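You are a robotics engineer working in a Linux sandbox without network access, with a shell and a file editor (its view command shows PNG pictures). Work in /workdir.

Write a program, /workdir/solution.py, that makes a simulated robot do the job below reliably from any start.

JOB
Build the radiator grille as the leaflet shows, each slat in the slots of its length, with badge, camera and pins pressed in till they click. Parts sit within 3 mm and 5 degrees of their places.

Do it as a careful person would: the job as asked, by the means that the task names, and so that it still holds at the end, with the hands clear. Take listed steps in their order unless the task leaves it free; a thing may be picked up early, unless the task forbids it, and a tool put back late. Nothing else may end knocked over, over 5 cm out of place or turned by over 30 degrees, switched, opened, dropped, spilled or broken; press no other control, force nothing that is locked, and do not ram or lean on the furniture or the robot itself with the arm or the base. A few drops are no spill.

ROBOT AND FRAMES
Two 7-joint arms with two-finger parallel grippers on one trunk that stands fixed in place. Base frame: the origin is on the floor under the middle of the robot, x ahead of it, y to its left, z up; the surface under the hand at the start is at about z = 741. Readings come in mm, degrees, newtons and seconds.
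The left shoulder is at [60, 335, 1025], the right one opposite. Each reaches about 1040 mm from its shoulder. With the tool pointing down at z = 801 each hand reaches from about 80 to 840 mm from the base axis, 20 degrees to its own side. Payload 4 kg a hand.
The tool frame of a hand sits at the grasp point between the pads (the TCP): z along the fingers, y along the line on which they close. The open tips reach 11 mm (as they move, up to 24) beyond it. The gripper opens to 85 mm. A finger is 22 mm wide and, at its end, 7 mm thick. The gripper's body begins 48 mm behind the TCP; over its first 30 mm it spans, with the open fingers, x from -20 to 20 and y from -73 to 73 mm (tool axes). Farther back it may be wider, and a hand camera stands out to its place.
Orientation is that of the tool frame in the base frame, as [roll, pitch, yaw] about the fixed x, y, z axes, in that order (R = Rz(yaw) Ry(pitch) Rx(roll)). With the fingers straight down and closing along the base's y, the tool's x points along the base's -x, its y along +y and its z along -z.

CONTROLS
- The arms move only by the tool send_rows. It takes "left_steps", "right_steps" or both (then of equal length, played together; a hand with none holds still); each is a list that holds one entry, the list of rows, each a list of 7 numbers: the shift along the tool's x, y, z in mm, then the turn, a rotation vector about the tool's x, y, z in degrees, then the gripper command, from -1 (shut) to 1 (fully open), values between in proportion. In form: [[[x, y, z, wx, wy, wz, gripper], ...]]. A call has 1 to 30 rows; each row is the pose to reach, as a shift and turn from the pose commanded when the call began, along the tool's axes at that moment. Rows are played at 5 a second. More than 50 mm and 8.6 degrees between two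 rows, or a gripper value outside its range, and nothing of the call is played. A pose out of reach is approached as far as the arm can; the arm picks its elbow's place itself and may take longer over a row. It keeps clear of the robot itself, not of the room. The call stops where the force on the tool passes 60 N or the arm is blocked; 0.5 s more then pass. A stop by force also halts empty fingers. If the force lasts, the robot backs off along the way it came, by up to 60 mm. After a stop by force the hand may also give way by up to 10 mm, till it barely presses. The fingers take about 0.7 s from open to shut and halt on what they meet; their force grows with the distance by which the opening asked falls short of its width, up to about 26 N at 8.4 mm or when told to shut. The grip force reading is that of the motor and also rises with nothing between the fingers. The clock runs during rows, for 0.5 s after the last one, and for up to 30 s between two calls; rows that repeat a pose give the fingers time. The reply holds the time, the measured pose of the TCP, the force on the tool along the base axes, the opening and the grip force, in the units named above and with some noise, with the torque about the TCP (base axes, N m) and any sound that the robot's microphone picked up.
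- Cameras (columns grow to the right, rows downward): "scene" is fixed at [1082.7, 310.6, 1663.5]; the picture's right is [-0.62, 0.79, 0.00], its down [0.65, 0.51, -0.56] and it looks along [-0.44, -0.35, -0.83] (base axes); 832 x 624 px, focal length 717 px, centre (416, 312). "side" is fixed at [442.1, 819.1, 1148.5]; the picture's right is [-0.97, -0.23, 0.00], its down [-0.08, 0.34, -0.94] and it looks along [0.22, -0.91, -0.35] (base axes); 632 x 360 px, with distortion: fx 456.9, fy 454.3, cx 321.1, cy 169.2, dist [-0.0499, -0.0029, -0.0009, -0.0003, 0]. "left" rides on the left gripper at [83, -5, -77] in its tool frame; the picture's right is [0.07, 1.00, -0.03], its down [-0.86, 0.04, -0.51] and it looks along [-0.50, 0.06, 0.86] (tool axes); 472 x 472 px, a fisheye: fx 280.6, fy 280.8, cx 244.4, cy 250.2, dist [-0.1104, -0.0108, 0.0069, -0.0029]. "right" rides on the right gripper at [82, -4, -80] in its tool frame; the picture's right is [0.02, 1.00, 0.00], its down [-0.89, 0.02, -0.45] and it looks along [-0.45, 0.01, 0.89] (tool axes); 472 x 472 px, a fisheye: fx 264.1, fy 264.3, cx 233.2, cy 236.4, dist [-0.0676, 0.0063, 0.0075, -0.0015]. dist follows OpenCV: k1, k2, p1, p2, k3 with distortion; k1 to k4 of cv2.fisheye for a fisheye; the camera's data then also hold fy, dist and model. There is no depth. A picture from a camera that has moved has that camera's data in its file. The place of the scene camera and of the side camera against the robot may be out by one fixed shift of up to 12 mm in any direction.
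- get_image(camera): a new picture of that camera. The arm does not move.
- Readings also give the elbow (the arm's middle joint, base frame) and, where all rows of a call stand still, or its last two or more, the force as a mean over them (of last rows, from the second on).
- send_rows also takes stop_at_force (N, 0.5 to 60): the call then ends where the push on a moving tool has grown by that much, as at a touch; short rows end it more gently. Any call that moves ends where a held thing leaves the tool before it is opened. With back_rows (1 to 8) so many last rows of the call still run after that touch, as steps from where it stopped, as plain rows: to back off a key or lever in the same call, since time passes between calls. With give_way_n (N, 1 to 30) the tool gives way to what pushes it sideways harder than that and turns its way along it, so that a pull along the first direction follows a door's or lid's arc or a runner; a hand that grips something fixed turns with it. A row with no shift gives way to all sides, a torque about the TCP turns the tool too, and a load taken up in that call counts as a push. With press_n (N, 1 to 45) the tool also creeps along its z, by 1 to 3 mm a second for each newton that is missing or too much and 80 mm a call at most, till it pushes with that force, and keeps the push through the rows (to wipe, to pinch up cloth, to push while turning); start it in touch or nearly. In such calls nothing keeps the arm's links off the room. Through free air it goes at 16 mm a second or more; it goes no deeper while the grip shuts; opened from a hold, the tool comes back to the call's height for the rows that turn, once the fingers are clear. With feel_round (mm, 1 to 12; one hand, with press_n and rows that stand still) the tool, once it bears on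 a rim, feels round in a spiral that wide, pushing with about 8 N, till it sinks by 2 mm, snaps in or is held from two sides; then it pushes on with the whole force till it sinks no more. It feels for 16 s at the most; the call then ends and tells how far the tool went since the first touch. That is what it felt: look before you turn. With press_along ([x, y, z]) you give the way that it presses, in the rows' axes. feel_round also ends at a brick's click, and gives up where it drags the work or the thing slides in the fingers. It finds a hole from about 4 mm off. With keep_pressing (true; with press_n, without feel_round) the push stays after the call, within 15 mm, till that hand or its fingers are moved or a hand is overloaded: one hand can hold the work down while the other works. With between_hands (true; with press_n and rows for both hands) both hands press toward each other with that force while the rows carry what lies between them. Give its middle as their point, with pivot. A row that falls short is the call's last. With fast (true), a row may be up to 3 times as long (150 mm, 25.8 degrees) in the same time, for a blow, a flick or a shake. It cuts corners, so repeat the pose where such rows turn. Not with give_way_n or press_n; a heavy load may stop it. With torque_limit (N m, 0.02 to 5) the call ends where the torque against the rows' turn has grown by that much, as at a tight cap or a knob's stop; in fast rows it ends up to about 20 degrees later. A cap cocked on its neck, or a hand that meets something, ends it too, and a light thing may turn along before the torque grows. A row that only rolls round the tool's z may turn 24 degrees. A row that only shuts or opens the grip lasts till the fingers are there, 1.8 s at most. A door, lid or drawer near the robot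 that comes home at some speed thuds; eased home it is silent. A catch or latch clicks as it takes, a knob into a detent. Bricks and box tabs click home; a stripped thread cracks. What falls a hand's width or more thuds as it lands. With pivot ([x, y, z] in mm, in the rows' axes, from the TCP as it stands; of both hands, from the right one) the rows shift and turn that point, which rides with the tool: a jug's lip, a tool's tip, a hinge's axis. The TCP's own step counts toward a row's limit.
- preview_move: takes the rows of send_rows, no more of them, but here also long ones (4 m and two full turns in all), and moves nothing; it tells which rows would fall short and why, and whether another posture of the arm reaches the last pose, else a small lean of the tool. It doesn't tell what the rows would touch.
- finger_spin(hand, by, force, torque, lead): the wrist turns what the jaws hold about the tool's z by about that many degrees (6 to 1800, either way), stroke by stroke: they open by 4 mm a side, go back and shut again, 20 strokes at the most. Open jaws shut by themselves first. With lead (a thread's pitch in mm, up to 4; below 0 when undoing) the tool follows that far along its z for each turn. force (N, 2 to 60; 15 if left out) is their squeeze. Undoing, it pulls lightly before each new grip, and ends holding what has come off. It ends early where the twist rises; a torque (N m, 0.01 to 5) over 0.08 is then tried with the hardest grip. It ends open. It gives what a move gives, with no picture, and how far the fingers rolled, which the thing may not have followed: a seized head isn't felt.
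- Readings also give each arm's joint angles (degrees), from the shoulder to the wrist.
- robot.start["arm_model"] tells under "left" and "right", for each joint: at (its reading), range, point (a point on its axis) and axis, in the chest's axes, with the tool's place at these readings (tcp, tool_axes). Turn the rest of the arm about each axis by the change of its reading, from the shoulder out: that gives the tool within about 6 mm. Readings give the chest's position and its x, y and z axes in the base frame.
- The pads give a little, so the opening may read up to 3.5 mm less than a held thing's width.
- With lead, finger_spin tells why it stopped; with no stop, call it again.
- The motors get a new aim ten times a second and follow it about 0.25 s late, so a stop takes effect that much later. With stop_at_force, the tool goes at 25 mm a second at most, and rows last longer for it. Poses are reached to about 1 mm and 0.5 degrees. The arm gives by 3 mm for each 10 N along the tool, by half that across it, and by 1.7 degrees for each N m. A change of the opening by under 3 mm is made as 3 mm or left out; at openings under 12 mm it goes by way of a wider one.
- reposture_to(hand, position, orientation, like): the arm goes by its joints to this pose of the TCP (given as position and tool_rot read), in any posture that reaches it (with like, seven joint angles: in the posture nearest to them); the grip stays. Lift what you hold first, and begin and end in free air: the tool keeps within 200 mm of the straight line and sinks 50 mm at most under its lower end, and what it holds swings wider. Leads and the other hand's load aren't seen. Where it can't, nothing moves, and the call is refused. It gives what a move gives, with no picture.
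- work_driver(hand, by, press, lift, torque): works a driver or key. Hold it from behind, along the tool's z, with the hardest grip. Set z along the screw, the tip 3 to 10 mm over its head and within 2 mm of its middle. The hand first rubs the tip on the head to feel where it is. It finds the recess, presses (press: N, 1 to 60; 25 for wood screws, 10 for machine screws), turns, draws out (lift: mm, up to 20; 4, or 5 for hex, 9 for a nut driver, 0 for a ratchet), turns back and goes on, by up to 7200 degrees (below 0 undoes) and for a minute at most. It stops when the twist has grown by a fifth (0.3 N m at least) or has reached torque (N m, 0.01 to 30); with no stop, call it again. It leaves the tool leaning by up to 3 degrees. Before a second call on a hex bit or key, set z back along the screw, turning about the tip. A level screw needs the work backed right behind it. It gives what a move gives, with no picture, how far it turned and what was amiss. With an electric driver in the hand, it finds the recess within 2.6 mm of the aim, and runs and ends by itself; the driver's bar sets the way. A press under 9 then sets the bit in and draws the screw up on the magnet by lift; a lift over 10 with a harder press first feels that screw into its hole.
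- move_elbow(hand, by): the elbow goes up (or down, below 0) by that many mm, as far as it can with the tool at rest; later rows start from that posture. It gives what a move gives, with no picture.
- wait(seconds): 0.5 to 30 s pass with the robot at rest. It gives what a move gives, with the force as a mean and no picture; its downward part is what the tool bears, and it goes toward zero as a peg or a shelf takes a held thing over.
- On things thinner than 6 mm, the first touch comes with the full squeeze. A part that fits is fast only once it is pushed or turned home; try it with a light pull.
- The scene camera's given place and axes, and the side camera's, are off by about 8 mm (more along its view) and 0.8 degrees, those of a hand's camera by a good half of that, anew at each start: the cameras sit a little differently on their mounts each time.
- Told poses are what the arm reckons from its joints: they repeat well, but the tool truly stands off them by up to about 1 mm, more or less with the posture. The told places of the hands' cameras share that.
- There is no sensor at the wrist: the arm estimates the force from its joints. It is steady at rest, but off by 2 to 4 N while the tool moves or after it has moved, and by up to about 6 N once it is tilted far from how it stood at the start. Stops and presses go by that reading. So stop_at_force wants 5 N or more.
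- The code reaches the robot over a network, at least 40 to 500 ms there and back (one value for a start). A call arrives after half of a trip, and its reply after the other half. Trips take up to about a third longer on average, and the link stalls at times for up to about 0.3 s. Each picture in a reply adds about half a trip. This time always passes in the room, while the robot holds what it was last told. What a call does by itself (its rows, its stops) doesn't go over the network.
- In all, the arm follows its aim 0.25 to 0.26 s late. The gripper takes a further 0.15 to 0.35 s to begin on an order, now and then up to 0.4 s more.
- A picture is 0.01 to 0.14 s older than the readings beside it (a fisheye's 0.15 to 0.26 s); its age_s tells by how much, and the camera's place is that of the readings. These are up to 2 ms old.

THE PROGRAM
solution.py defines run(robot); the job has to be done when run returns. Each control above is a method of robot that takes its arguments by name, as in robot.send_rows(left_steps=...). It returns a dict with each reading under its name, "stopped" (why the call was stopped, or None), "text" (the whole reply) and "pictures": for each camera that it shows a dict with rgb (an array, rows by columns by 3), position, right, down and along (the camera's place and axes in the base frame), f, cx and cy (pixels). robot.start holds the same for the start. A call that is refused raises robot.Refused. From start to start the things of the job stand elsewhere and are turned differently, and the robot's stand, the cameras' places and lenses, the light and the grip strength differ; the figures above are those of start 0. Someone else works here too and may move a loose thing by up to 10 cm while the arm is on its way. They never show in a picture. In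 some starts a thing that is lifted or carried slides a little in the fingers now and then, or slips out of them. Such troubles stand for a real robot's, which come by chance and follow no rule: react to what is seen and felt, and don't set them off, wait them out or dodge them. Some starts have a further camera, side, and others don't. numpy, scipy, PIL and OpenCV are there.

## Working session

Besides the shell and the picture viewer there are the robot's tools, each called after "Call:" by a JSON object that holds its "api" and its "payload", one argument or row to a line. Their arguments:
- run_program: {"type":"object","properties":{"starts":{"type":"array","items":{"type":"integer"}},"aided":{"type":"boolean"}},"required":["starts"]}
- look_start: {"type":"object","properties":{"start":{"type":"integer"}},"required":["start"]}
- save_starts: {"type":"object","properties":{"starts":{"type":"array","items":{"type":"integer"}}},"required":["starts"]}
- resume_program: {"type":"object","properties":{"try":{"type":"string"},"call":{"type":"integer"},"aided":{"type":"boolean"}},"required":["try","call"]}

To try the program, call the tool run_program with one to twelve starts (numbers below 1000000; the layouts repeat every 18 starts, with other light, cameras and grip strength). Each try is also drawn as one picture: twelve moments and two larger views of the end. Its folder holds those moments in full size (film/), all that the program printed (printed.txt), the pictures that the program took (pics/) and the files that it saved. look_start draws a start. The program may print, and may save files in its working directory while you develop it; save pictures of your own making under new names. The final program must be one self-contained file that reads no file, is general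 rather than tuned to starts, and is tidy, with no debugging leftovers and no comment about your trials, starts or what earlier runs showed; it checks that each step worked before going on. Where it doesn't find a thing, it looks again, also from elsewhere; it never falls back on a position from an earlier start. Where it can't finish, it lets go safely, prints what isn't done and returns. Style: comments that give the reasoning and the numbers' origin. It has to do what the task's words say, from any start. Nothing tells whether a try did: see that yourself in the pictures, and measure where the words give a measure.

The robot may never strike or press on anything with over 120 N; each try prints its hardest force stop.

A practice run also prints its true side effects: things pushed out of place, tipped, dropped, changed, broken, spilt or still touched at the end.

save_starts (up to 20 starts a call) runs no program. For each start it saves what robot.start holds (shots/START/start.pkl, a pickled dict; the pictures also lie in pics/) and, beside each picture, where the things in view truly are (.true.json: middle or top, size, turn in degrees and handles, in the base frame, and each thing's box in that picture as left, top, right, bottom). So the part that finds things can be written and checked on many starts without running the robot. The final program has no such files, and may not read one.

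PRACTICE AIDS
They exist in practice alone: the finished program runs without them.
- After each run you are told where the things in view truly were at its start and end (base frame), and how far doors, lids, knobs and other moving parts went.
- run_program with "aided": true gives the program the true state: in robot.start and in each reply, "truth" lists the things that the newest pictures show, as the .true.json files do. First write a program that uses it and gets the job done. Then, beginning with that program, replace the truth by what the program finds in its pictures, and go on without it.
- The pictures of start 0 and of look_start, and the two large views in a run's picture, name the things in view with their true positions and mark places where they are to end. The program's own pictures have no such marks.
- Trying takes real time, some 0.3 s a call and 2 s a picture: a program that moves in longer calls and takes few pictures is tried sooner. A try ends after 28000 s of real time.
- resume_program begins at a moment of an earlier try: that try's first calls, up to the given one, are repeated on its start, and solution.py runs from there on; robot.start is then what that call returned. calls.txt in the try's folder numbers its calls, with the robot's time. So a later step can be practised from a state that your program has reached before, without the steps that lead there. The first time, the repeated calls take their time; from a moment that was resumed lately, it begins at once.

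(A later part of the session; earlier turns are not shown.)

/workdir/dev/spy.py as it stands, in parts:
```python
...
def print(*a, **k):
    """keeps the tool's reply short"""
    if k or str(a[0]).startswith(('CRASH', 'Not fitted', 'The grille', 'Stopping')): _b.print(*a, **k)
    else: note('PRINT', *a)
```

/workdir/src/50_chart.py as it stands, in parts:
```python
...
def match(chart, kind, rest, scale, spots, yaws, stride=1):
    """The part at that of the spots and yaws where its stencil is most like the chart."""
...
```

Call:
{"api": "run_program", "payload": {
  "starts": [35,30,38,41,44,49],
  "aided": true
}}

```text
start 35: the program ran to its end; ended at 1356 s after 661 calls; force stops 0; side effects: none; picture: runs/025_start35/film.png
truly, at the start (base frame, mm): longest slat middle [808.0, 235.0, 760.0], turned -76.0 degrees; longest slat middle [473.0, -371.0, 760.0], turned -100.0 degrees; long slat middle [512.0, 213.0, 760.0], turned -84.0 degrees; long slat middle [561.0, 133.0, 760.0], turned -90.0 degrees; medium slat middle [741.0, -476.0, 760.0], turned -82.0 degrees; medium slat middle [570.0, -494.0, 760.0], turned -130.0 degrees; short slat middle [625.0, 186.0, 760.0], turned -83.0 degrees; short slat middle [559.0, -348.0, 760.0], turned -77.0 degrees; shortest slat middle [735.0, 336.0, 760.0], turned -94.0 degrees; shortest slat middle [590.0, -371.0, 760.0], turned -85.0 degrees; centre bar middle [509.0, 339.0, 757.0], turned -119.0 degrees; grille surround middle [522.0, -84.0, 753.0], turned -94.0 degrees; ring badge middle [709.0, 231.0, 764.0], turned -94.0 degrees; front camera middle [705.0, 171.0, 766.0], turned -94.0 degrees; push pin middle [673.0, -336.0, 769.0], turned -94.0 degrees; push pin middle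 [671.0, -371.0, 769.0], turned -94.0 degrees
truly, at the end (base frame, mm): longest slat middle [664.0, -132.0, 776.0], turned -94.0 degrees; longest slat middle [669.0, -44.0, 776.0], turned -94.0 degrees; long slat middle [665.0, -160.0, 776.0], turned -94.0 degrees; long slat middle [674.0, -17.0, 776.0], turned -93.0 degrees; medium slat middle [681.0, 11.0, 776.0], turned -94.0 degrees; medium slat middle [657.0, -185.0, 774.0], turned -175.0 degrees; short slat middle [625.0, 186.0, 760.0], turned -83.0 degrees; short slat middle [559.0, -348.0, 760.0], turned -77.0 degrees; shortest slat middle [735.0, 336.0, 760.0], turned -94.0 degrees; shortest slat middle [590.0, -371.0, 760.0], turned -85.0 degrees; centre bar middle [663.0, -87.0, 774.0], turned -94.0 degrees; grille surround middle [523.0, -83.0, 753.0], turned -95.0 degrees; ring badge middle [709.0, 231.0, 764.0], turned -94.0 degrees; front camera middle [705.0, 171.0, 766.0], turned -94.0 degrees; push pin middle [673.0, -336.0, 769.0], turned -94.0 degrees; push pin middle [671.0, -371.0, 769.0], turned -110.0 degrees
Stopping: the medium slat couldn't be fitted.
Not fitted: medium slat, short slat, short slat, shortest slat, shortest slat, surround, pin, pin, pin, pin, pin, badge, camera

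start 30: the program ran to its end; ended at 2817 s after 1148 calls; force stops 0; side effects: none; picture: runs/025_start30/film.png
truly, at the start (base frame, mm): longest slat middle [632.0, -418.0, 754.0], turned 113.0 degrees; longest slat middle [575.0, 255.0, 754.0], turned -95.0 degrees; long slat middle [808.0, 342.0, 754.0], turned 124.0 degrees; long slat middle [482.0, -412.0, 754.0], turned -87.0 degrees; medium slat middle [619.0, -320.0, 754.0], turned -103.0 degrees; medium slat middle [610.0, -365.0, 754.0], turned -77.0 degrees; short slat middle [457.0, 222.0, 754.0], turned -65.0 degrees; short slat middle [596.0, 406.0, 754.0], turned -105.0 degrees; shortest slat middle [597.0, 146.0, 754.0], turned 102.0 degrees; shortest slat middle [627.0, -554.0, 754.0], turned 64.0 degrees; centre bar middle [529.0, 352.0, 751.0], turned -72.0 degrees; grille surround middle [492.0, -100.0, 747.0], turned -93.0 degrees; ring badge middle [708.0, 268.0, 757.0], turned -89.0 degrees; front camera middle [709.0, 208.0, 759.0], turned -89.0 degrees; push pin middle [719.0, -301.0, 762.0], turned -89.0 degrees; push pin middle [719.0, -336.0, 762.0], turned -89.0 degrees
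truly, at the end (base frame, mm): longest slat middle [692.0, -97.0, 770.0], turned 91.0 degrees; longest slat middle [690.0, -9.0, 770.0], turned -89.0 degrees; long slat middle [694.0, 17.0, 770.0], turned 91.0 degrees; long slat middle [696.0, -123.0, 770.0], turned 91.0 degrees; medium slat middle [697.0, 44.0, 770.0], turned -89.0 degrees; medium slat middle [701.0, -151.0, 770.0], turned -89.0 degrees; short slat middle [701.0, 72.0, 770.0], turned -89.0 degrees; short slat middle [706.0, -177.0, 770.0], turned -89.0 degrees; shortest slat middle [707.0, 99.0, 770.0], turned 91.0 degrees; shortest slat middle [713.0, -204.0, 770.0], turned 91.0 degrees; centre bar middle [687.0, -53.0, 767.0], turned -89.0 degrees; grille surround middle [687.0, -53.0, 773.0], turned -89.0 degrees; ring badge middle [703.0, -52.0, 777.0], turned -89.0 degrees; front camera middle [498.0, 282.0, 753.0], turned -115.0 degrees; push pin middle [749.0, -52.0, 775.0], turned -89.0 degrees; push pin middle [644.0, 33.0, 775.0], turned -89.0 degrees
Stopping: the camera couldn't be fitted.
Not fitted: camera

start 38: the program ran to its end; ended at 1504 s after 764 calls; force stops 0; side effects: none; picture: runs/025_start38/film.png
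truly, at the start (base frame, mm): longest slat middle [608.0, 323.0, 761.0], turned -65.0 degrees; longest slat middle [685.0, -258.0, 761.0], turned -94.0 degrees; long slat middle [599.0, 242.0, 761.0], turned -83.0 degrees; long slat middle [497.0, -356.0, 761.0], turned -71.0 degrees; medium slat middle [522.0, -449.0, 761.0], turned 111.0 degrees; medium slat middle [652.0, -334.0, 761.0], turned 72.0 degrees; short slat middle [649.0, 388.0, 761.0], turned 62.0 degrees; short slat middle [578.0, 206.0, 761.0], turned 89.0 degrees; shortest slat middle [456.0, 181.0, 761.0], turned 103.0 degrees; shortest slat middle [818.0, -485.0, 761.0], turned 114.0 degrees; centre bar middle [513.0, 346.0, 758.0], turned -98.0 degrees; grille surround middle [524.0, -40.0, 755.0], turned -99.0 degrees; ring badge middle [713.0, 261.0, 764.0], turned -89.0 degrees; front camera middle [714.0, 205.0, 766.0], turned -89.0 degrees; push pin middle [722.0, -311.0, 769.0], turned -89.0 degrees; push pin middle [722.0, -344.0, 769.0], turned -89.0 degrees
truly, at the end (base frame, mm): longest slat middle [695.0, -18.0, 776.0], turned -89.0 degrees; longest slat middle [697.0, -100.0, 776.0], turned -89.0 degrees; long slat middle [698.0, 7.0, 776.0], turned -89.0 degrees; long slat middle [700.0, -124.0, 776.0], turned -89.0 degrees; medium slat middle [704.0, -150.0, 776.0], turned 91.0 degrees; medium slat middle [702.0, 32.0, 776.0], turned 91.0 degrees; short slat middle [710.0, -175.0, 776.0], turned 91.0 degrees; short slat middle [706.0, 58.0, 776.0], turned 91.0 degrees; shortest slat middle [712.0, 84.0, 776.0], turned 91.0 degrees; shortest slat middle [715.0, -200.0, 776.0], turned 91.0 degrees; centre bar middle [692.0, -58.0, 773.0], turned -89.0 degrees; grille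 surround middle [692.0, -59.0, 779.0], turned -89.0 degrees; ring badge middle [707.0, -58.0, 782.0], turned -90.0 degrees; front camera middle [667.0, -59.0, 784.0], turned -90.0 degrees; push pin middle [750.0, -58.0, 781.0], turned -89.0 degrees; push pin middle [651.0, 22.0, 781.0], turned -88.0 degrees
The grille is built.

start 41: the program ran to its end; ended at 3159 s after 1214 calls; force stops 1, the hardest at 60 N; side effects: none; picture: runs/025_start41/film.png
truly, at the start (base frame, mm): longest slat middle [500.0, -357.0, 759.0], turned -70.0 degrees; longest slat middle [584.0, -296.0, 759.0], turned -99.0 degrees; long slat middle [684.0, 364.0, 759.0], turned 121.0 degrees; long slat middle [518.0, 300.0, 759.0], turned 73.0 degrees; medium slat middle [629.0, -370.0, 759.0], turned -110.0 degrees; medium slat middle [600.0, 441.0, 759.0], turned -106.0 degrees; short slat middle [588.0, 196.0, 759.0], turned -77.0 degrees; short slat middle [612.0, -251.0, 759.0], turned -96.0 degrees; shortest slat middle [523.0, 228.0, 759.0], turned -110.0 degrees; shortest slat middle [515.0, -261.0, 759.0], turned -88.0 degrees; centre bar middle [529.0, 365.0, 756.0], turned -86.0 degrees; grille surround middle [531.0, -20.0, 752.0], turned -94.0 degrees; ring badge middle [703.0, 307.0, 762.0], turned -87.0 degrees; front camera middle [705.0, 251.0, 764.0], turned -87.0 degrees; push pin middle [731.0, -264.0, 766.0], turned -87.0 degrees; push pin middle [732.0, -297.0, 766.0], turned -87.0 degrees
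truly, at the end (base frame, mm): longest slat middle [698.0, -54.0, 773.0], turned -87.0 degrees; longest slat middle [694.0, 27.0, 773.0], turned -87.0 degrees; long slat middle [702.0, -79.0, 773.0], turned 93.0 degrees; long slat middle [696.0, 53.0, 773.0], turned 93.0 degrees; medium slat middle [708.0, -103.0, 773.0], turned -87.0 degrees; medium slat middle [698.0, 78.0, 773.0], turned -87.0 degrees; short slat middle [702.0, 104.0, 773.0], turned -87.0 degrees; short slat middle [714.0, -128.0, 773.0], turned -87.0 degrees; shortest slat middle [706.0, 130.0, 773.0], turned -87.0 degrees; shortest slat middle [721.0, -153.0, 773.0], turned -87.0 degrees; centre bar middle [692.0, -13.0, 771.0], turned -87.0 degrees; grille surround middle [693.0, -13.0, 777.0], turned -87.0 degrees; ring badge middle [501.0, 281.0, 765.0], turned -149.0 degrees; front camera middle [705.0, 251.0, 764.0], turned -87.0 degrees; push pin middle [750.0, -10.0, 779.0], turned -87.0 degrees; push pin middle [649.0, 66.0, 779.0], turned -87.0 degrees
Stopping: the badge couldn't be fitted.
Not fitted: badge, camera

start 44: the program ran to its end; ended at 2341 s after 1175 calls; force stops 2, the hardest at 60 N; side effects: none; picture: runs/025_start44/film.png
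truly, at the start (base frame, mm): longest slat middle [647.0, -296.0, 747.0], turned -79.0 degrees; longest slat middle [648.0, -256.0, 747.0], turned -75.0 degrees; long slat middle [634.0, 494.0, 747.0], turned 118.0 degrees; long slat middle [544.0, 229.0, 747.0], turned 114.0 degrees; medium slat middle [701.0, -449.0, 747.0], turned -63.0 degrees; medium slat middle [462.0, 255.0, 747.0], turned -104.0 degrees; short slat middle [592.0, 288.0, 747.0], turned -56.0 degrees; short slat middle [696.0, 387.0, 747.0], turned -88.0 degrees; shortest slat middle [529.0, -414.0, 747.0], turned -66.0 degrees; shortest slat middle [547.0, -290.0, 747.0], turned -77.0 degrees; centre bar middle [537.0, 428.0, 744.0], turned -82.0 degrees; grille surround middle [501.0, -35.0, 740.0], turned -88.0 degrees; ring badge middle [696.0, 331.0, 750.0], turned -86.0 degrees; front camera middle [701.0, 269.0, 752.0], turned -86.0 degrees; push pin middle [740.0, -235.0, 755.0], turned -86.0 degrees; push pin middle [743.0, -271.0, 755.0], turned -86.0 degrees
truly, at the end (base frame, mm): longest slat middle [701.0, -36.0, 763.0], turned -86.0 degrees; longest slat middle [694.0, 53.0, 763.0], turned -86.0 degrees; long slat middle [708.0, -64.0, 763.0], turned 94.0 degrees; long slat middle [696.0, 81.0, 763.0], turned 94.0 degrees; medium slat middle [715.0, -91.0, 763.0], turned -86.0 degrees; medium slat middle [698.0, 109.0, 763.0], turned -86.0 degrees; short slat middle [702.0, 137.0, 763.0], turned -86.0 degrees; short slat middle [721.0, -118.0, 763.0], turned 94.0 degrees; shortest slat middle [730.0, -146.0, 763.0], turned -86.0 degrees; shortest slat middle [706.0, 165.0, 763.0], turned -86.0 degrees; centre bar middle [694.0, 8.0, 761.0], turned -86.0 degrees; grille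 surround middle [695.0, 8.0, 767.0], turned -86.0 degrees; ring badge middle [710.0, 10.0, 770.0], turned -86.0 degrees; front camera middle [666.0, 6.0, 772.0], turned -86.0 degrees; push pin middle [758.0, 13.0, 769.0], turned -85.0 degrees; push pin middle [644.0, 94.0, 769.0], turned 116.0 degrees
The grille is built.

start 49: the program ran to its end; ended at 5120 s after 1902 calls; force stops 0; side effects: none; picture: runs/025_start49/film.png
truly, at the start (base frame, mm): longest slat middle [588.0, 164.0, 745.0], turned 83.0 degrees; longest slat middle [605.0, -318.0, 745.0], turned -71.0 degrees; long slat middle [578.0, 248.0, 745.0], turned -55.0 degrees; long slat middle [624.0, -421.0, 745.0], turned -89.0 degrees; medium slat middle [614.0, -278.0, 745.0], turned 97.0 degrees; medium slat middle [596.0, 332.0, 745.0], turned -82.0 degrees; short slat middle [573.0, -360.0, 745.0], turned -67.0 degrees; short slat middle [806.0, 315.0, 745.0], turned -92.0 degrees; shortest slat middle [678.0, 414.0, 745.0], turned -103.0 degrees; shortest slat middle [665.0, -483.0, 745.0], turned -91.0 degrees; centre bar middle [567.0, 428.0, 742.0], turned -80.0 degrees; grille surround middle [511.0, -59.0, 738.0], turned -99.0 degrees; ring badge middle [711.0, 293.0, 748.0], turned -87.0 degrees; front camera middle [714.0, 233.0, 750.0], turned -87.0 degrees; push pin middle [743.0, -275.0, 753.0], turned -87.0 degrees; push pin middle [745.0, -310.0, 753.0], turned -87.0 degrees
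truly, at the end (base frame, mm): longest slat middle [704.0, 16.0, 761.0], turned 93.0 degrees; longest slat middle [709.0, -72.0, 761.0], turned 93.0 degrees; long slat middle [714.0, -99.0, 761.0], turned 93.0 degrees; long slat middle [706.0, 43.0, 761.0], turned -87.0 degrees; medium slat middle [708.0, 70.0, 761.0], turned 93.0 degrees; medium slat middle [530.0, -363.0, 745.0], turned 89.0 degrees; short slat middle [727.0, -152.0, 761.0], turned -87.0 degrees; short slat middle [712.0, 97.0, 761.0], turned -86.0 degrees; shortest slat middle [717.0, 125.0, 761.0], turned -87.0 degrees; shortest slat middle [665.0, -483.0, 745.0], turned -91.0 degrees; centre bar middle [702.0, -28.0, 758.0], turned -87.0 degrees; grille surround middle [510.0, -62.0, 738.0], turned -99.0 degrees; ring badge middle [711.0, 293.0, 748.0], turned -87.0 degrees; front camera middle [714.0, 233.0, 750.0], turned -87.0 degrees; push pin middle [743.0, -275.0, 753.0], turned -87.0 degrees; push pin middle [745.0, -310.0, 753.0], turned -87.0 degrees
Stopping: the shortest slat couldn't be fitted.
Not fitted: shortest slat, surround, pin, pin, pin, pin, pin, badge, camera
```

```bash
cd /workdir; cat > dev/story.py <<'EOF'
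import sys,glob,re
for f in sorted(glob.glob('/workdir/runs/'+sys.argv[1]+'/notes.txt')):
    cur=None
    for l in list(open(f))+['[0] FAILED']:
        m=re.match(r'\[(\d+)\] (\S+) ?(.*)',l)
        if not m: continue
        c,tag,rest=int(m[1]),m[2],m[3]
        if not cur and tag in('CHAOS','PRINT'):
            cur=dict(c=c,what=re.sub(r'\.\d+','',re.sub(r' \[[^\[\]]*\] \[',' [',rest,1))[:62],n={}); continue
        if cur and tag in('FETCH','HANDOVER','stock','PRINT','STAND'): cur['n'][tag[0]]=cur['n'].get(tag[0],0)+1
        if cur and tag in('CHECKPOINT','FAILED'):
            print(f.split('/')[-2][9:],cur['c'],cur['what'],''.join(f'{k}{v}' for k,v in cur['n'].items()),'->',c if c else 'FAILED'); cur=None
EOF
python dev/story.py '025*'
```

```text
30 152 long slat [([589, -165, 753], 177, 92)] P2F4s1H1 -> 260
30 305 short slat [([528, 141, 754], -79, 0)] P1s1 -> 354
30 399 shortest slat: it slipped out of the fingers. s1 -> 449
30 631 camera [([571, 39, 751], 73, 90)] P5s2F12 -> FAILED
35 52 Looking again: the grille's base isn't found. s1 -> 133
35 197 long slat [([517, 167, 760], -86, 0)] P1s1 -> 245
35 255 medium slat [([564, -266, 772], -108, 0)] P1s1 -> 306
35 391 medium slat [([662, -194, 775], -143, 84)] P6F14s4 -> FAILED
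38 163 long slat [([595, 164, 761], -85, 0)] P1s1 -> 211
38 221 long slat [([594, -267, 754], -36, 90)] P1s1F1H1 -> 304
38 313 medium slat [([654, -333, 761], 72, 0)] P1s1 -> 362
38 388 short slat [([580, 187, 754], 92, 90)] P1s1F1H1 -> 470
38 595 pin [] P2s1 -> 655
41 96 longest slat [([500, -357, 759], -70, 0), ([581, -296, 759], - P1s1 -> 146
41 173 long slat [([537, 210, 759], 90, 0)] P1s1 -> 221
41 316 shortest slat: the part has been moved; trying again.  -> 334
41 427 pin [] P1s1F2 -> 532
41 544 pin [([649, 66, 779], -87, 1)] P1s1F2 -> 672
41 704 badge [([648, 285, 756], -89, 180)] P1s1F28 -> FAILED
44 79 centre bar [([536, 402, 744], -75, 0)] P2s2 -> 169
44 178 longest slat: it slipped out of the fingers. s1 -> 228
44 271 long slat [([634, 495, 747], 117, 0)] P2s2 -> 361
44 405 short slat [([593, 288, 747], -56, 0)] P1s1 -> 453
44 466 short slat: the fingers met something on the way down; trying  F6P3s2H1 -> 653
44 782 pin: it slipped out of the fingers. s1F2 -> 909
44 918 pin [] P1s1F1 -> 1008
44 1048 pin [] P2s1 -> 1117
49 94 centre bar: it doesn't go into its seat; trying again. P2 -> 135
49 162 longest slat [([605, -230, 738], -69, 90)] P1s1F2H1 -> 256
49 265 long slat [([566, 92, 746], -150, 90)] P1s1 -> 314
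49 455 medium slat [([596, 178, 738], -65, 90)] P2s1F1 -> 513
49 635 short slat [([720, -144, 757], -5, 89)] P7F2H1 -> 778
49 788 shortest slat [([646, 286, 738], -66, 90)] P1s1F1H1 -> 871
49 897 shortest slat: it doesn't go into its seat; trying again. P29 -> FAILED/workdir/dev/story.py:9: DeprecationWarning: 'count' is passed as positional argument
  cur=dict(c=c,what=re.sub(r'\.\d+','',re.sub(r' \[[^\[\]]*\] \[',' [',rest,1))[:62],n={}); continue
```

```bash
cd /workdir && wc -l src/*.py dev/*.py && ls runs | tail -30
```

```text
    92 src/10_core.py
   231 src/20_hand.py
   183 src/30_view.py
   169 src/40_shapes.py
   116 src/45_parts.py
   224 src/50_chart.py
   251 src/60_scene.py
   469 src/70_job.py
    66 dev/base.py
    16 dev/build.py
    92 dev/cal.py
    10 dev/calls.py
    30 dev/chaos.py
    40 dev/collect1.py
    52 dev/collect2.py
    13 dev/drops.py
    15 dev/e1.py
    24 dev/e2.py
    21 dev/e3.py
    14 dev/e4.py
    19 dev/e5.py
     8 dev/ed.py
    24 dev/g1.py
    17 dev/g2.py
    18 dev/g4.py
    19 dev/gv.py
   115 dev/lib.py
    31 dev/lint.py
    14 dev/mont.py
    15 dev/resume.py
    65 dev/run_a.py
   108 dev/run_b.py
    13 dev/run_survey.py
    68 dev/spy.py
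    25 dev/stats.py
    12 dev/story.py
    23 dev/t1.py
    21 dev/t_avg.py
    16 dev/t_cal.py
    19 dev/t_find.py
    16 dev/t_reach.py
    24 dev/t_sur.py
     7 dev/t_tones.py
  2825 total
019_start6
020_start0
021_start0
022_start1
023_start15
023_start16
023_start2
023_start3
023_start4
023_start5
023_start7
023_start8
024_start16
024_start18
024_start19
024_start24
024_start27
024_start28
024_start29
024_start30
024_start31
024_start32
024_start35
024_start8
025_start30
025_start35
025_start38
025_start41
025_start44
025_start49
```

```bash
cd /workdir && sed -n 1,600p src/70_job.py
```

```text
# ----------------------------------------------------------------------------------------------
# The job
# ----------------------------------------------------------------------------------------------

LEANS = (15, 20, 25, 30, 35, 40, 45)
CARRY = 20.0         # mm a row with a part in the hand: if it slips, it isn't thrown far
ROUNDS = 30          # tries at one seat, the steps of a recovery included
SCANS = 8            # searches of the whole table for one part


def pinch(width, lowest, ahead=0.0, lean=15.0, yaw=0.0):
    """The tool's pose, in a level frame, that has the fingers' lowest corner at this height."""
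    axes = tool_axes(0, lean)
    tips = np.array([ahead, 0, lowest + PAD_HALF * abs(axes[2, 0])])
    return Frame([0, 0, 0], turn(yaw)) * Frame(tips - axes[:, 2] * tip_length(width), axes)


class Job:
    def __init__(self, robot):
        self.robot = robot
        self.hands = [Hand(robot, "left"), Hand(robot, "right")]
        self.seats = leaflet_steps()
        self.scene = Scene(self.hands, self.seats)
        self.disturbed = False     # fingers have been among the seated slats

    def begin(self):
        for hand in self.hands:
            hand.face_forward()
            hand.park()
        for _ in range(3):
            try:
                return self.scene.survey()
            except Failed as trouble:
                print(f"Looking again: {trouble}.")
        raise Failed("the work isn't found")

    def build(self):
        tries = collections.Counter()
        while seat := next((seat for seat in self.seats if not seat.filled), None):
            tries[seat] += 1
            if tries[seat] > ROUNDS or self.scene.scans > SCANS:
                raise Failed(f"the {seat.kind} couldn't be fitted")
            try:
                self.attempt(seat)
            except (Failed, self.robot.Refused) as trouble:
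                print(f"{seat.kind}: {trouble}; trying again.")
                self.clear_hands()
            if seat.filled:
                self.scene.mishap, self.scene.scans = None, 0
                note(checkpoint(self))

    def attempt(self, seat):
        """Fills the seat, or takes the next step toward having its part stand ready."""
        scene = self.scene
        thing = scene.surround if seat.kind == "surround" else scene.choose(seat)
        if seat.kind == "surround" and self.disturbed:
            self.audit()
        elif not thing:
            scene.scan()
        elif seat.kind == "surround":
            self.fit_surround(seat)
        elif thing.awkward or thing.rest != UPRIGHT or thing.kind != seat.kind:
            self.make_ready(thing)
        else:
            self.fit_part(seat, thing)

    def use(self, hand):
        """Gets the other hand out of this one's way."""
        other = next(other for other in self.hands if other is not hand)
        other.park()
        return other

    def clear_hands(self):
        """Sets down what a hand still holds, and parks both."""
        for hand in self.hands:
            try:
                if hand.holds:
                    self.use(hand)
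                    self.put_aside(hand, hand.aim.R)
            except (Failed, self.robot.Refused) as trouble:
                print(f"While clearing the {hand.name} hand: {trouble}.")
        for hand in self.hands:
            try:
                if hand.opening == 0:
                    hand.release()
                hand.park()
            except (Failed, self.robot.Refused) as trouble:
                print(f"While parking the {hand.name} hand: {trouble}.")

    # -- one part into its seat ----------------------------------------------------------------

    def grip_on(self, kind, lean, yaw=0.0):
        return pinch(*np.multiply(GRIPS[kind], self.scene.scale), lean, yaw)

    def plan(self, seat, thing):
        """The hand, and its lean and yaw on the part, that reach both the part and its seat."""
        yaws = (0, 20, -20) if thing.kind == "pin" else (0,)
        ways = [(hand, lean, yaw) for hand in self.hands for lean in LEANS for yaw in yaws
                if all(hand.reaches(pose * self.grip_on(thing.kind, lean, yaw))
                       for pose in (thing.place, self.scene.pose_of(hand, seat)))]
        if not ways:
            thing.awkward = True
            raise Failed("no hand reaches both the part and its seat")
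        return min(ways, key=lambda way: way[1] + abs(way[2]) / 5
                   + 6 * (way[0].side * thing.place.p[1] < 0))

    def fit_part(self, seat, thing):
        scene, kind = self.scene, seat.kind
        if not thing.sure:
            thing.place = Frame(thing.place.p, turn(wrap(thing.place.yaw, 180)))
        hand, lean, yaw = self.plan(seat, thing)
        self.use(hand)
        before, target = scene.sight(hand, seat, hand.base.yaw + yaw, lean)
        seen = scene.inspect(hand, thing, thing.place.yaw + yaw, lean)
        change = thing.place.inverse() * seen.place
        if (seen.kind, seen.rest, seen.awkward) != (kind, UPRIGHT, False):
            raise Failed("from close by the part looks different")
        if norm(change.p) > 12 or abs(change.yaw) > 12:
            raise Failed("the part has been moved")
        grip = self.grip_on(kind, lean, yaw)
        self.take(hand, seen, seen.place * grip, GRIPS[kind][0] * scene.scale)
        # The pads centre the part between them; along them it stays where the hand found it.
        grip = grip * Frame((seen.place * grip).local(hand.pose.p) * [1, 0, 1])
        try:
            self.deliver(hand, seat, grip.inverse(), target)
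            scene.mishap, arrived = target.p, True
        except Dropped as trouble:
            print(f"{kind}: {trouble}.")
            scene.mishap = hand.pose.p
            arrived = norm((hand.pose.p - (target * grip).p)[:2]) < 25
            hand.release()
        if kind in ROUND and arrived and self.press_home(hand, kind, target):
            seat.filled = True
            return
        hand.travel(before.tool, OPEN)
        after = hand.look()
        if kind not in ROUND and arrived and self.is_seated(after, seat):
            seat.filled = True
            return
        stray = scene.stray(before, after, kind)
        note("LOST", kind, tr(scene.mishap, kind))
        if not stray:
            return scene.scan()
        self.disturbed = True
        self.fetch_out(stray)

    def take(self, hand, thing, pose, width):
        """Shuts the fingers on a part that stands free, and checks that they hold it."""
        # Where a neighbour is in one finger's way, that finger keeps closer to the part.
        for aside, room in ((0, 8), (2, 6), (-2, 6)):
            goal = pose * Frame([0, aside, 0])
            hand.move(goal.moved(35 * UP), opening=width + room)
            hand.feel(goal, step=4)
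            if hand.pose.p[2] < pose.p[2] + 3:
                break
            hand.rise(pose.p[2] + 40 - hand.pose.p[2])
        else:
            thing.awkward = True
            raise Failed("the fingers met something on the way down")
        self.scene.forget(thing)
        hand.grip(0)
        note("grip", hand.gap, width, hand.pose.p - pose.p)
        if abs(hand.gap - width) > 3:
            hand.grip(width + 8)
            hand.rise(40)
            self.scene.things.append(thing)
            raise Failed("the fingers didn't shut on the part")

    def deliver(self, hand, seat, held, target):
        """Carries the part round the base to its gate, and from there into its seat."""
        scene, kind = self.scene, seat.kind
        # Its foot passes 4 mm over the seated slats, or over the seated pins once there are any.
        height = scene.table + (49 if kind in ROUND else 42) * scene.scale
        self.draw_clear([hand], (hand.aim * held)(SHAPES[kind].edges[:, 0] * scene.scale))
        start = (hand.aim * held).at_height(height)
        gate = Frame(hand.base(seat.gate * scene.scale), target.R).at_height(height)
        way = [start, *(Frame(spot, target.R).at_height(height)
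                        for spot in scene.way_round(start.p, gate.p)), gate]
        hand.move(start * held.inverse(), step=10)
        hand.move(*(pose * held.inverse() for pose in way[1:]), step=CARRY)
        held = self.check_hold(hand, kind, held)
        over, goal = (pose * held.inverse() for pose in (target.at_height(height), target))
        hand.move(over, step=CARRY)
        hand.clicked = False
        for _ in range(3):
            if self.insert(hand, kind, goal):
                return hand.release(9 if kind in ROUND else 4.5)
            hand.rise(over.p[2] - hand.pose.p[2])
        raise Failed("it doesn't go into its seat")

    def draw_clear(self, hands, outline):
        """Slides what the hands hold out from under the base's edge, which overhangs the table."""
        ways = lifted(circle(1, step=3), 0)
        base = self.scene.outline(self.scene.base, BASE_OUTLINE)
        overlaps = (base @ ways.T).max(0) + 4 - (outline @ ways.T).min(0)
        if overlaps.min() > 0:
            shift = overlaps.min() * ways[overlaps.argmin()]
            note("DRAW", shift)
            play({hand: [hand.aim.moved(share * shift) for share in shares(norm(shift), 0, 5, False)]
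                  for hand in hands})

    def check_hold(self, hand, kind, held):
        """The part's pose in the hand, by a picture. Between flat pads it slides along x and z."""
        view = hand.look()
        guess = hand.pose * held
        still, slid = (Fit([view], SHAPES[kind], guess, self.scene.scale, doubt, reaches)
                       for doubt, reaches in (((0.3, 0.5, 0.2, 0, 0, 0.3), (1.5, 1)),
                                              ((3, 0.5, 2, 0, 0, 0.3), (5, 3, 1.5, 1))))
        note("HOLD", guess.inverse() * still.pose, still.score, guess.inverse() * slid.pose, 0, slid.score, guess.p, tr(guess.p + 10 * UP))
        return hand.pose.inverse() * (slid if slid.score > still.score + 0.1 else still).pose

    def insert(self, hand, kind, goal):
        """Lowers the held part into its slot or hole; tells whether it went in."""
        depth = (stem(kind) if kind in ROUND else -SLOT_FLOOR) * self.scene.scale
        # The slots' and holes' chamfers lead a part in best the way that the arm creeps.
        aim = goal.moved(0.6 * hand.inward())
        hand.move(aim.moved((depth + 3) * UP), step=CARRY)
        # A stem's barb meets the hole's throat 3 to 6 mm in. Pushing on straight down from there
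        # would let the arm creep and lever the part out of the fingers.
        hand.feel(aim.moved((depth - 6.5 if kind in ROUND else -1) * UP), step=1.5)
        note("INSERT", hand.pose.p - goal.p - (kind in ROUND) * depth * UP)
        if hand.pose.p[2] - goal.p[2] > (depth - 2 if kind in ROUND else 3):
            hand.feel_round()
            note("FELT", hand.pose.p - goal.p - (kind in ROUND) * depth * UP)
        if kind in ROUND and hand.pose.p[2] - goal.p[2] < depth - 2:
            hand.push(17)                       # the barb takes up to 12 N to get through
            note("PUSHED", hand.pose.p - goal.p)
        return hand.pose.p[2] - goal.p[2] < 0.55 * depth

    def probe(self, hand, spot):
        """Comes down on a spot with the shut fingertips' edge; returns how far above it they stop."""
        poses = (Frame(spot + 4 * UP, tool_axes(hand.base.yaw, lean)) * Frame([PAD_HALF - 1, 0, -TIP])
                 for lean in LEANS)
        pose = next((pose for pose in poses if hand.reaches(pose)), None)
        if not pose:
            raise Failed("a seat is out of reach")
        back = -hand.downward()
        hand.move(pose.moved(31 * back), opening=0)
        hand.move(pose.moved(14 * back), step=10)
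        hand.feel(pose.moved(-12 * back))
        note("PROBE", "x", hand.pose.p[2] - pose.p[2] + 4)
        return hand.pose.p[2] - pose.p[2] + 4

    def press_home(self, hand, kind, target):
        """Presses ever harder till the part has clicked and its top is down where it belongs."""
        crown = target([0, 0, tallness(kind) * self.scene.scale])
        # Press fits take up to 42 N, and the force is known only to 6 N.
        for force in (28, 40, 51, 51, None):
            proud = self.probe(hand, crown)
            # If no click was heard, it has to have borne the hardest push.
            home = abs(proud) < (3.5 if hand.clicked else 0 if force else 1.5)
            if home or not force or not -3.5 < proud < 17:
                hand.rise(35)
                return home
            hand.push(force)
            note("PRESS", force, hand.pose([1 - PAD_HALF, 0, TIP]) - crown, hand.force)
            hand.rise(35)

    def is_seated(self, view, seat):
        """Judges a slat or the bar by a picture or, if glare spoils that, by touching both ends."""
        if self.scene.shows_seated([view], seat):
            return True
        hand, scale = view.hand, self.scene.scale
        end = SHAPES[seat.kind].edges[:, 0, 0].max() - 17
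        for x in (end, -end):
            spot = np.multiply([x, 0, CRESTS[seat.kind]], scale)
            proud = self.probe(hand, self.scene.pose_of(hand, seat)(spot))
            hand.rise(35)
            if abs(proud) > 2:
                return False
        return True

    def audit(self):
        """After fishing a part out of the grille: are the others still in their seats?"""
        scene, self.disturbed = self.scene, False
        for seat in self.seats:
            if seat.filled and seat.kind in CRESTS:
                hand = self.nearest_hand(scene.base(seat.place))
                pose = scene.pose_of(hand, seat)
                if not self.is_seated(hand.look_at(pose.p + 5 * UP, pose.yaw), seat):
                    seat.filled, self.disturbed, scene.mishap = False, True, pose.p
                    return self.fetch_out(Thing(seat.kind, pose))

    # -- the surround, with both hands ---------------------------------------------------------

    def fit_surround(self, seat):
        scene, scale = self.scene, self.scene.scale
        lies, scene.surround = scene.surround, None
        width = GRIPS["surround"][0] * scale
        ends = {hand: Frame([0, hand.side * 170.5 * scale, 0]) for hand in self.hands}
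        grips = {hand: end * self.grip_on("surround", 15) for hand, end in ends.items()}
        poses = {}
        for hand in self.hands:
            hand.park()
        for hand, end in ends.items():
            view = hand.look_at(lies(0.85 * end.p + [15, 0, 0]), lies.yaw)
            fit = Fit([view], SURROUND, lies, scale, (3, 3, 0, 0, 0, 0.3))
            note("SUR", fit.pose, fit.score, tr(lies.p, "surround"))
            if fit.score < 0.4:
                raise Failed("it isn't where it was")
            poses[hand] = fit.pose
        for hand in self.hands:
            hand.move((poses[hand] * grips[hand]).moved(35 * UP), opening=width + 12)
        for hand in self.hands:
            hand.feel(poses[hand] * grips[hand], step=4)
        scene.mishap = lies.p
        try:
            grip_with(self.hands, 0)
            if any(abs(hand.gap - width) > 3 for hand in self.hands):
                raise Failed("the fingers didn't shut on both its ends")
            grips = {hand: poses[hand].inverse() * hand.aim for hand in self.hands}
            targets = {hand: scene.pose_of(hand, seat) for hand in self.hands}
            height = max(scene.table + 44 * scale, lies.p[2] + 20)
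            if lies.p[2] < scene.table + 5:
                self.draw_clear(self.hands, scene.outline(lies, SURROUND_OUTER))
                poses = {hand: hand.aim * grips[hand].inverse() for hand in self.hands}
            self.carry_both(grips, {hand: poses[hand].at_height(height) for hand in poses}, 10)
            self.carry_both(grips, {hand: targets[hand].at_height(height) for hand in poses}, 15)
            self.carry_both(grips, {hand: targets[hand].moved(-2 * UP) for hand in poses}, 2,
                            stop_at_force=12)
            note("LAID", [(hand.pose.p - (targets[hand] * grips[hand]).p).round(1).tolist() for hand in poses])
        except Failed:
            for hand in self.hands:
                if hand.holds:
                    hand.feel(hand.aim.at_height(scene.table + TIP))
            raise
        finally:
            grip_with(self.hands, width + 6)
            for hand in self.hands:
                hand.rise(40)
        views = [hand.look_at(targets[hand](0.7 * end.p), hand.base.yaw) for hand, end in ends.items()]
        seat.filled = all([scene.shows_seated([view], seat) for view in views])

    def carry_both(self, grips, goals, step, **options):
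        """Moves what both hands hold to its goal, which each hand reckons in its own way."""
        flip = Frame([0, 0, 0], FINGERS_DOWN)
        ways = {hand: (hand.aim * grips[hand].inverse() * flip, goals[hand] * flip) for hand in grips}
        distance = max(norm((goals[hand] * grips[hand]).p - hand.aim.p) for hand in grips)
        angle = max(norm(tool_angles(a.R) - tool_angles(b.R)) for a, b in ways.values())
        parts = [*shares(distance, angle, step, True), 1, 1]
        trouble = play({hand: [blend(*way, share) * flip * grips[hand] for share in parts]
                        for hand, way in ways.items()}, **options)
        if trouble and not options:
            raise Failed(f"the hands didn't get there ({trouble})")

    # -- parts that have fallen ----------------------------------------------------------------

    def nearest_hand(self, spot):
        hand = min(self.hands, key=lambda hand: norm(hand.shoulder - spot))
        self.use(hand)
        return hand

    def make_ready(self, thing):
        """Brings a part that doesn't stand free and upright one step nearer to that."""
        scene = self.scene
        hand, awkward = self.nearest_hand(thing.place.p), thing.awkward and thing.sure
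        thing = scene.inspect(hand, thing)
        if thing.rest == UPRIGHT and not (thing.awkward or awkward):
            return
        # The hand's yaw for righting it: a head has to point away, a slat's top to the other hand.
        heading = wrap(thing.place.yaw + 180 * (thing.rest[1] == -90 * hand.side))
        if thing.rest == ON_HEAD:
            heading = 0
        handy = abs(heading) < 30 and norm(thing.place.p - scene.free_spot(hand, thing)) < 45
        if thing.awkward or thing.rest == UPRIGHT or not handy:
            self.fetch_out(thing, -heading if thing.kind else 0)
        elif thing.kind in ROUND:
            self.stand_up(hand, thing, heading)
        else:
            self.hand_over(hand, thing, heading)

    def fetch_out(self, thing, by=0.0):
        """Takes a thing anyhow, as deep as the fingers get, and puts it aside turned by so much."""
        scene = self.scene
        hand = self.nearest_hand(thing.place.p)
        yaw, width = wrap(thing.place.yaw, 180), min(thing.width * scene.scale, 60)
        for ahead, aside, room in ((0, 0, 10), (0, 0, 26), (15, 5, 18), (-15, -5, 18)):
            place = Frame(thing.place.p, turn(yaw)).at_height(scene.table) * Frame([ahead, aside, 0])
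            poses = [place * pinch(width, 1.5, 0, lean) for lean in (0, 8, *LEANS)]
            pose = next((pose for pose in poses if hand.reaches(pose) and scene.has_room(pose)), None)
            if not pose:
                continue
            hand.travel(pose.moved(65 * scene.scale * UP), width + room)
            if hand.feel(pose, 8, step=3):
                hand.move(hand.pose.moved(1.5 * UP))
            hand.grip(0)
            note("FETCH", hand.pose.p - pose.p, hand.gap)
            if hand.holds:
                scene.forget(thing)
                if hand.pose.p[2] < pose.p[2] + 8:
                    self.draw_clear([hand], hand.pose(lifted(box(-55, 55, 10), TIP)))
                by = np.clip(wrap(yaw + by), -135, 135) - yaw
                return self.put_aside(hand, turn(by) @ pose.R)
            hand.release()
        scene.forget(thing)
        raise Failed("the fingers get no hold of the fallen part")

    def put_aside(self, hand, axes):
        """Turns the tool to these axes and sets what it holds down on a free spot, by touch."""
        scene = self.scene
        spot = scene.free_spot(hand)
        down = Frame(spot - axes[:, 2] * tip_length(hand.gap), axes)
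        try:
            # Low and clear of the grille, in case it falls again.
            high = hand.aim.at_height(max(hand.pose.p[2] + 15, scene.table + TIP + 70 * scene.scale))
            if hand.feel(high, 12, 5):
                hand.release()
                raise Failed("what the fingers hold is stuck")
            back = high.moved([min(0, scene.base.p[0] - 190 - high.p[0]), 0, 0])
            hand.move(back, down.at_height(high.p[2]), down.moved(40 * UP), step=CARRY)
            hand.feel(down, 8, step=3)
        finally:
            scene.mishap = hand.pose.p
        hand.grip(hand.gap + 14)
        hand.rise(45)
        scene.inspect(hand, Thing(None, Frame(spot)))

    def hand_over(self, giver, thing, heading):
        """Stands a lying slat or bar up. One hand can roll only 45 degrees near the table, so the
        two meet in a V: one holds it by foot and top, the other takes it by its sides."""
        scene, scale, kind = self.scene, self.scene.scale, thing.kind
        taker = self.use(giver)
        thickness, width = tallness(kind) * scale + 1, GRIPS[kind][0] * scale
        place = Frame(thing.place.p, turn(heading))
        lying = place * Frame([0, giver.side * thickness / 2, width / 2], turn(0, 0, 90 * giver.side))
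        # The pads are 22 mm wide, so 14 mm to either side of the middle leaves 6 mm between them.
        pose = place * pinch(thickness, max(1.5, width - 20), 14, 0)
        grip = pinch(width, GRIPS[kind][1] * scale, -14)
        self.take(giver, thing, pose, thickness)
        scene.mishap = pose.p
        meeting = Frame([500, 150 * giver.side, scene.table + 110], turn(0, 0, 45 * giver.side))
        giver.travel(meeting * lying.inverse() * pose, step=CARRY)
        scene.mishap = meeting.p
        goal = taker.base * giver.base.inverse() * meeting * grip
        taker.travel(goal * Frame([0, 0, -70]), width + 14)
        taker.move(goal * Frame([0, 0, -25]))
        taker.feel(goal, step=3)
        taker.grip(0)
        note("HANDOVER", taker.pose.p - goal.p, taker.gap, width)
        keeper, other = (taker, giver) if abs(taker.gap - width) < 3 else (giver, taker)
        other.grip(other.gap + 12)
        other.move(other.aim * Frame([0, 0, -70]), step=10)
        other.park()
        self.put_aside(keeper, grip.R if keeper is taker else FINGERS_DOWN)

    def stand_up(self, hand, thing, heading):
        """Swings a fallen round part onto its stem, or from its head onto its side.

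        The hand takes the head from beyond it, leaning back as far as its camera clears the table.
        Swung forward it lies nearly flat, which the arm reaches only from the side.
        """
        tilt, ahead = (98, -8) if thing.rest == ON_HEAD else (-thing.rest[0], 3)
        width = GRIPS[thing.kind][0] * self.scene.scale
        pose = pinch(width, 1, ahead, -28, heading).moved(thing.place.at_height(self.scene.table).p)
        self.take(hand, thing, pose, width)
        self.put_aside(hand, tool_axes(-70 * hand.side, tilt - 28))


def run(robot):
    job = Job(robot)
    try:
        job.begin()
        job.build()
    except (Failed, robot.Refused) as trouble:
        print(f"Stopping: {trouble}.")
    job.clear_hands()
    missing = [seat.kind for seat in job.seats if not seat.filled]
    print("Not fitted: " + ", ".join(missing) if missing else "The grille is built.")
    note(verdict(job))
```

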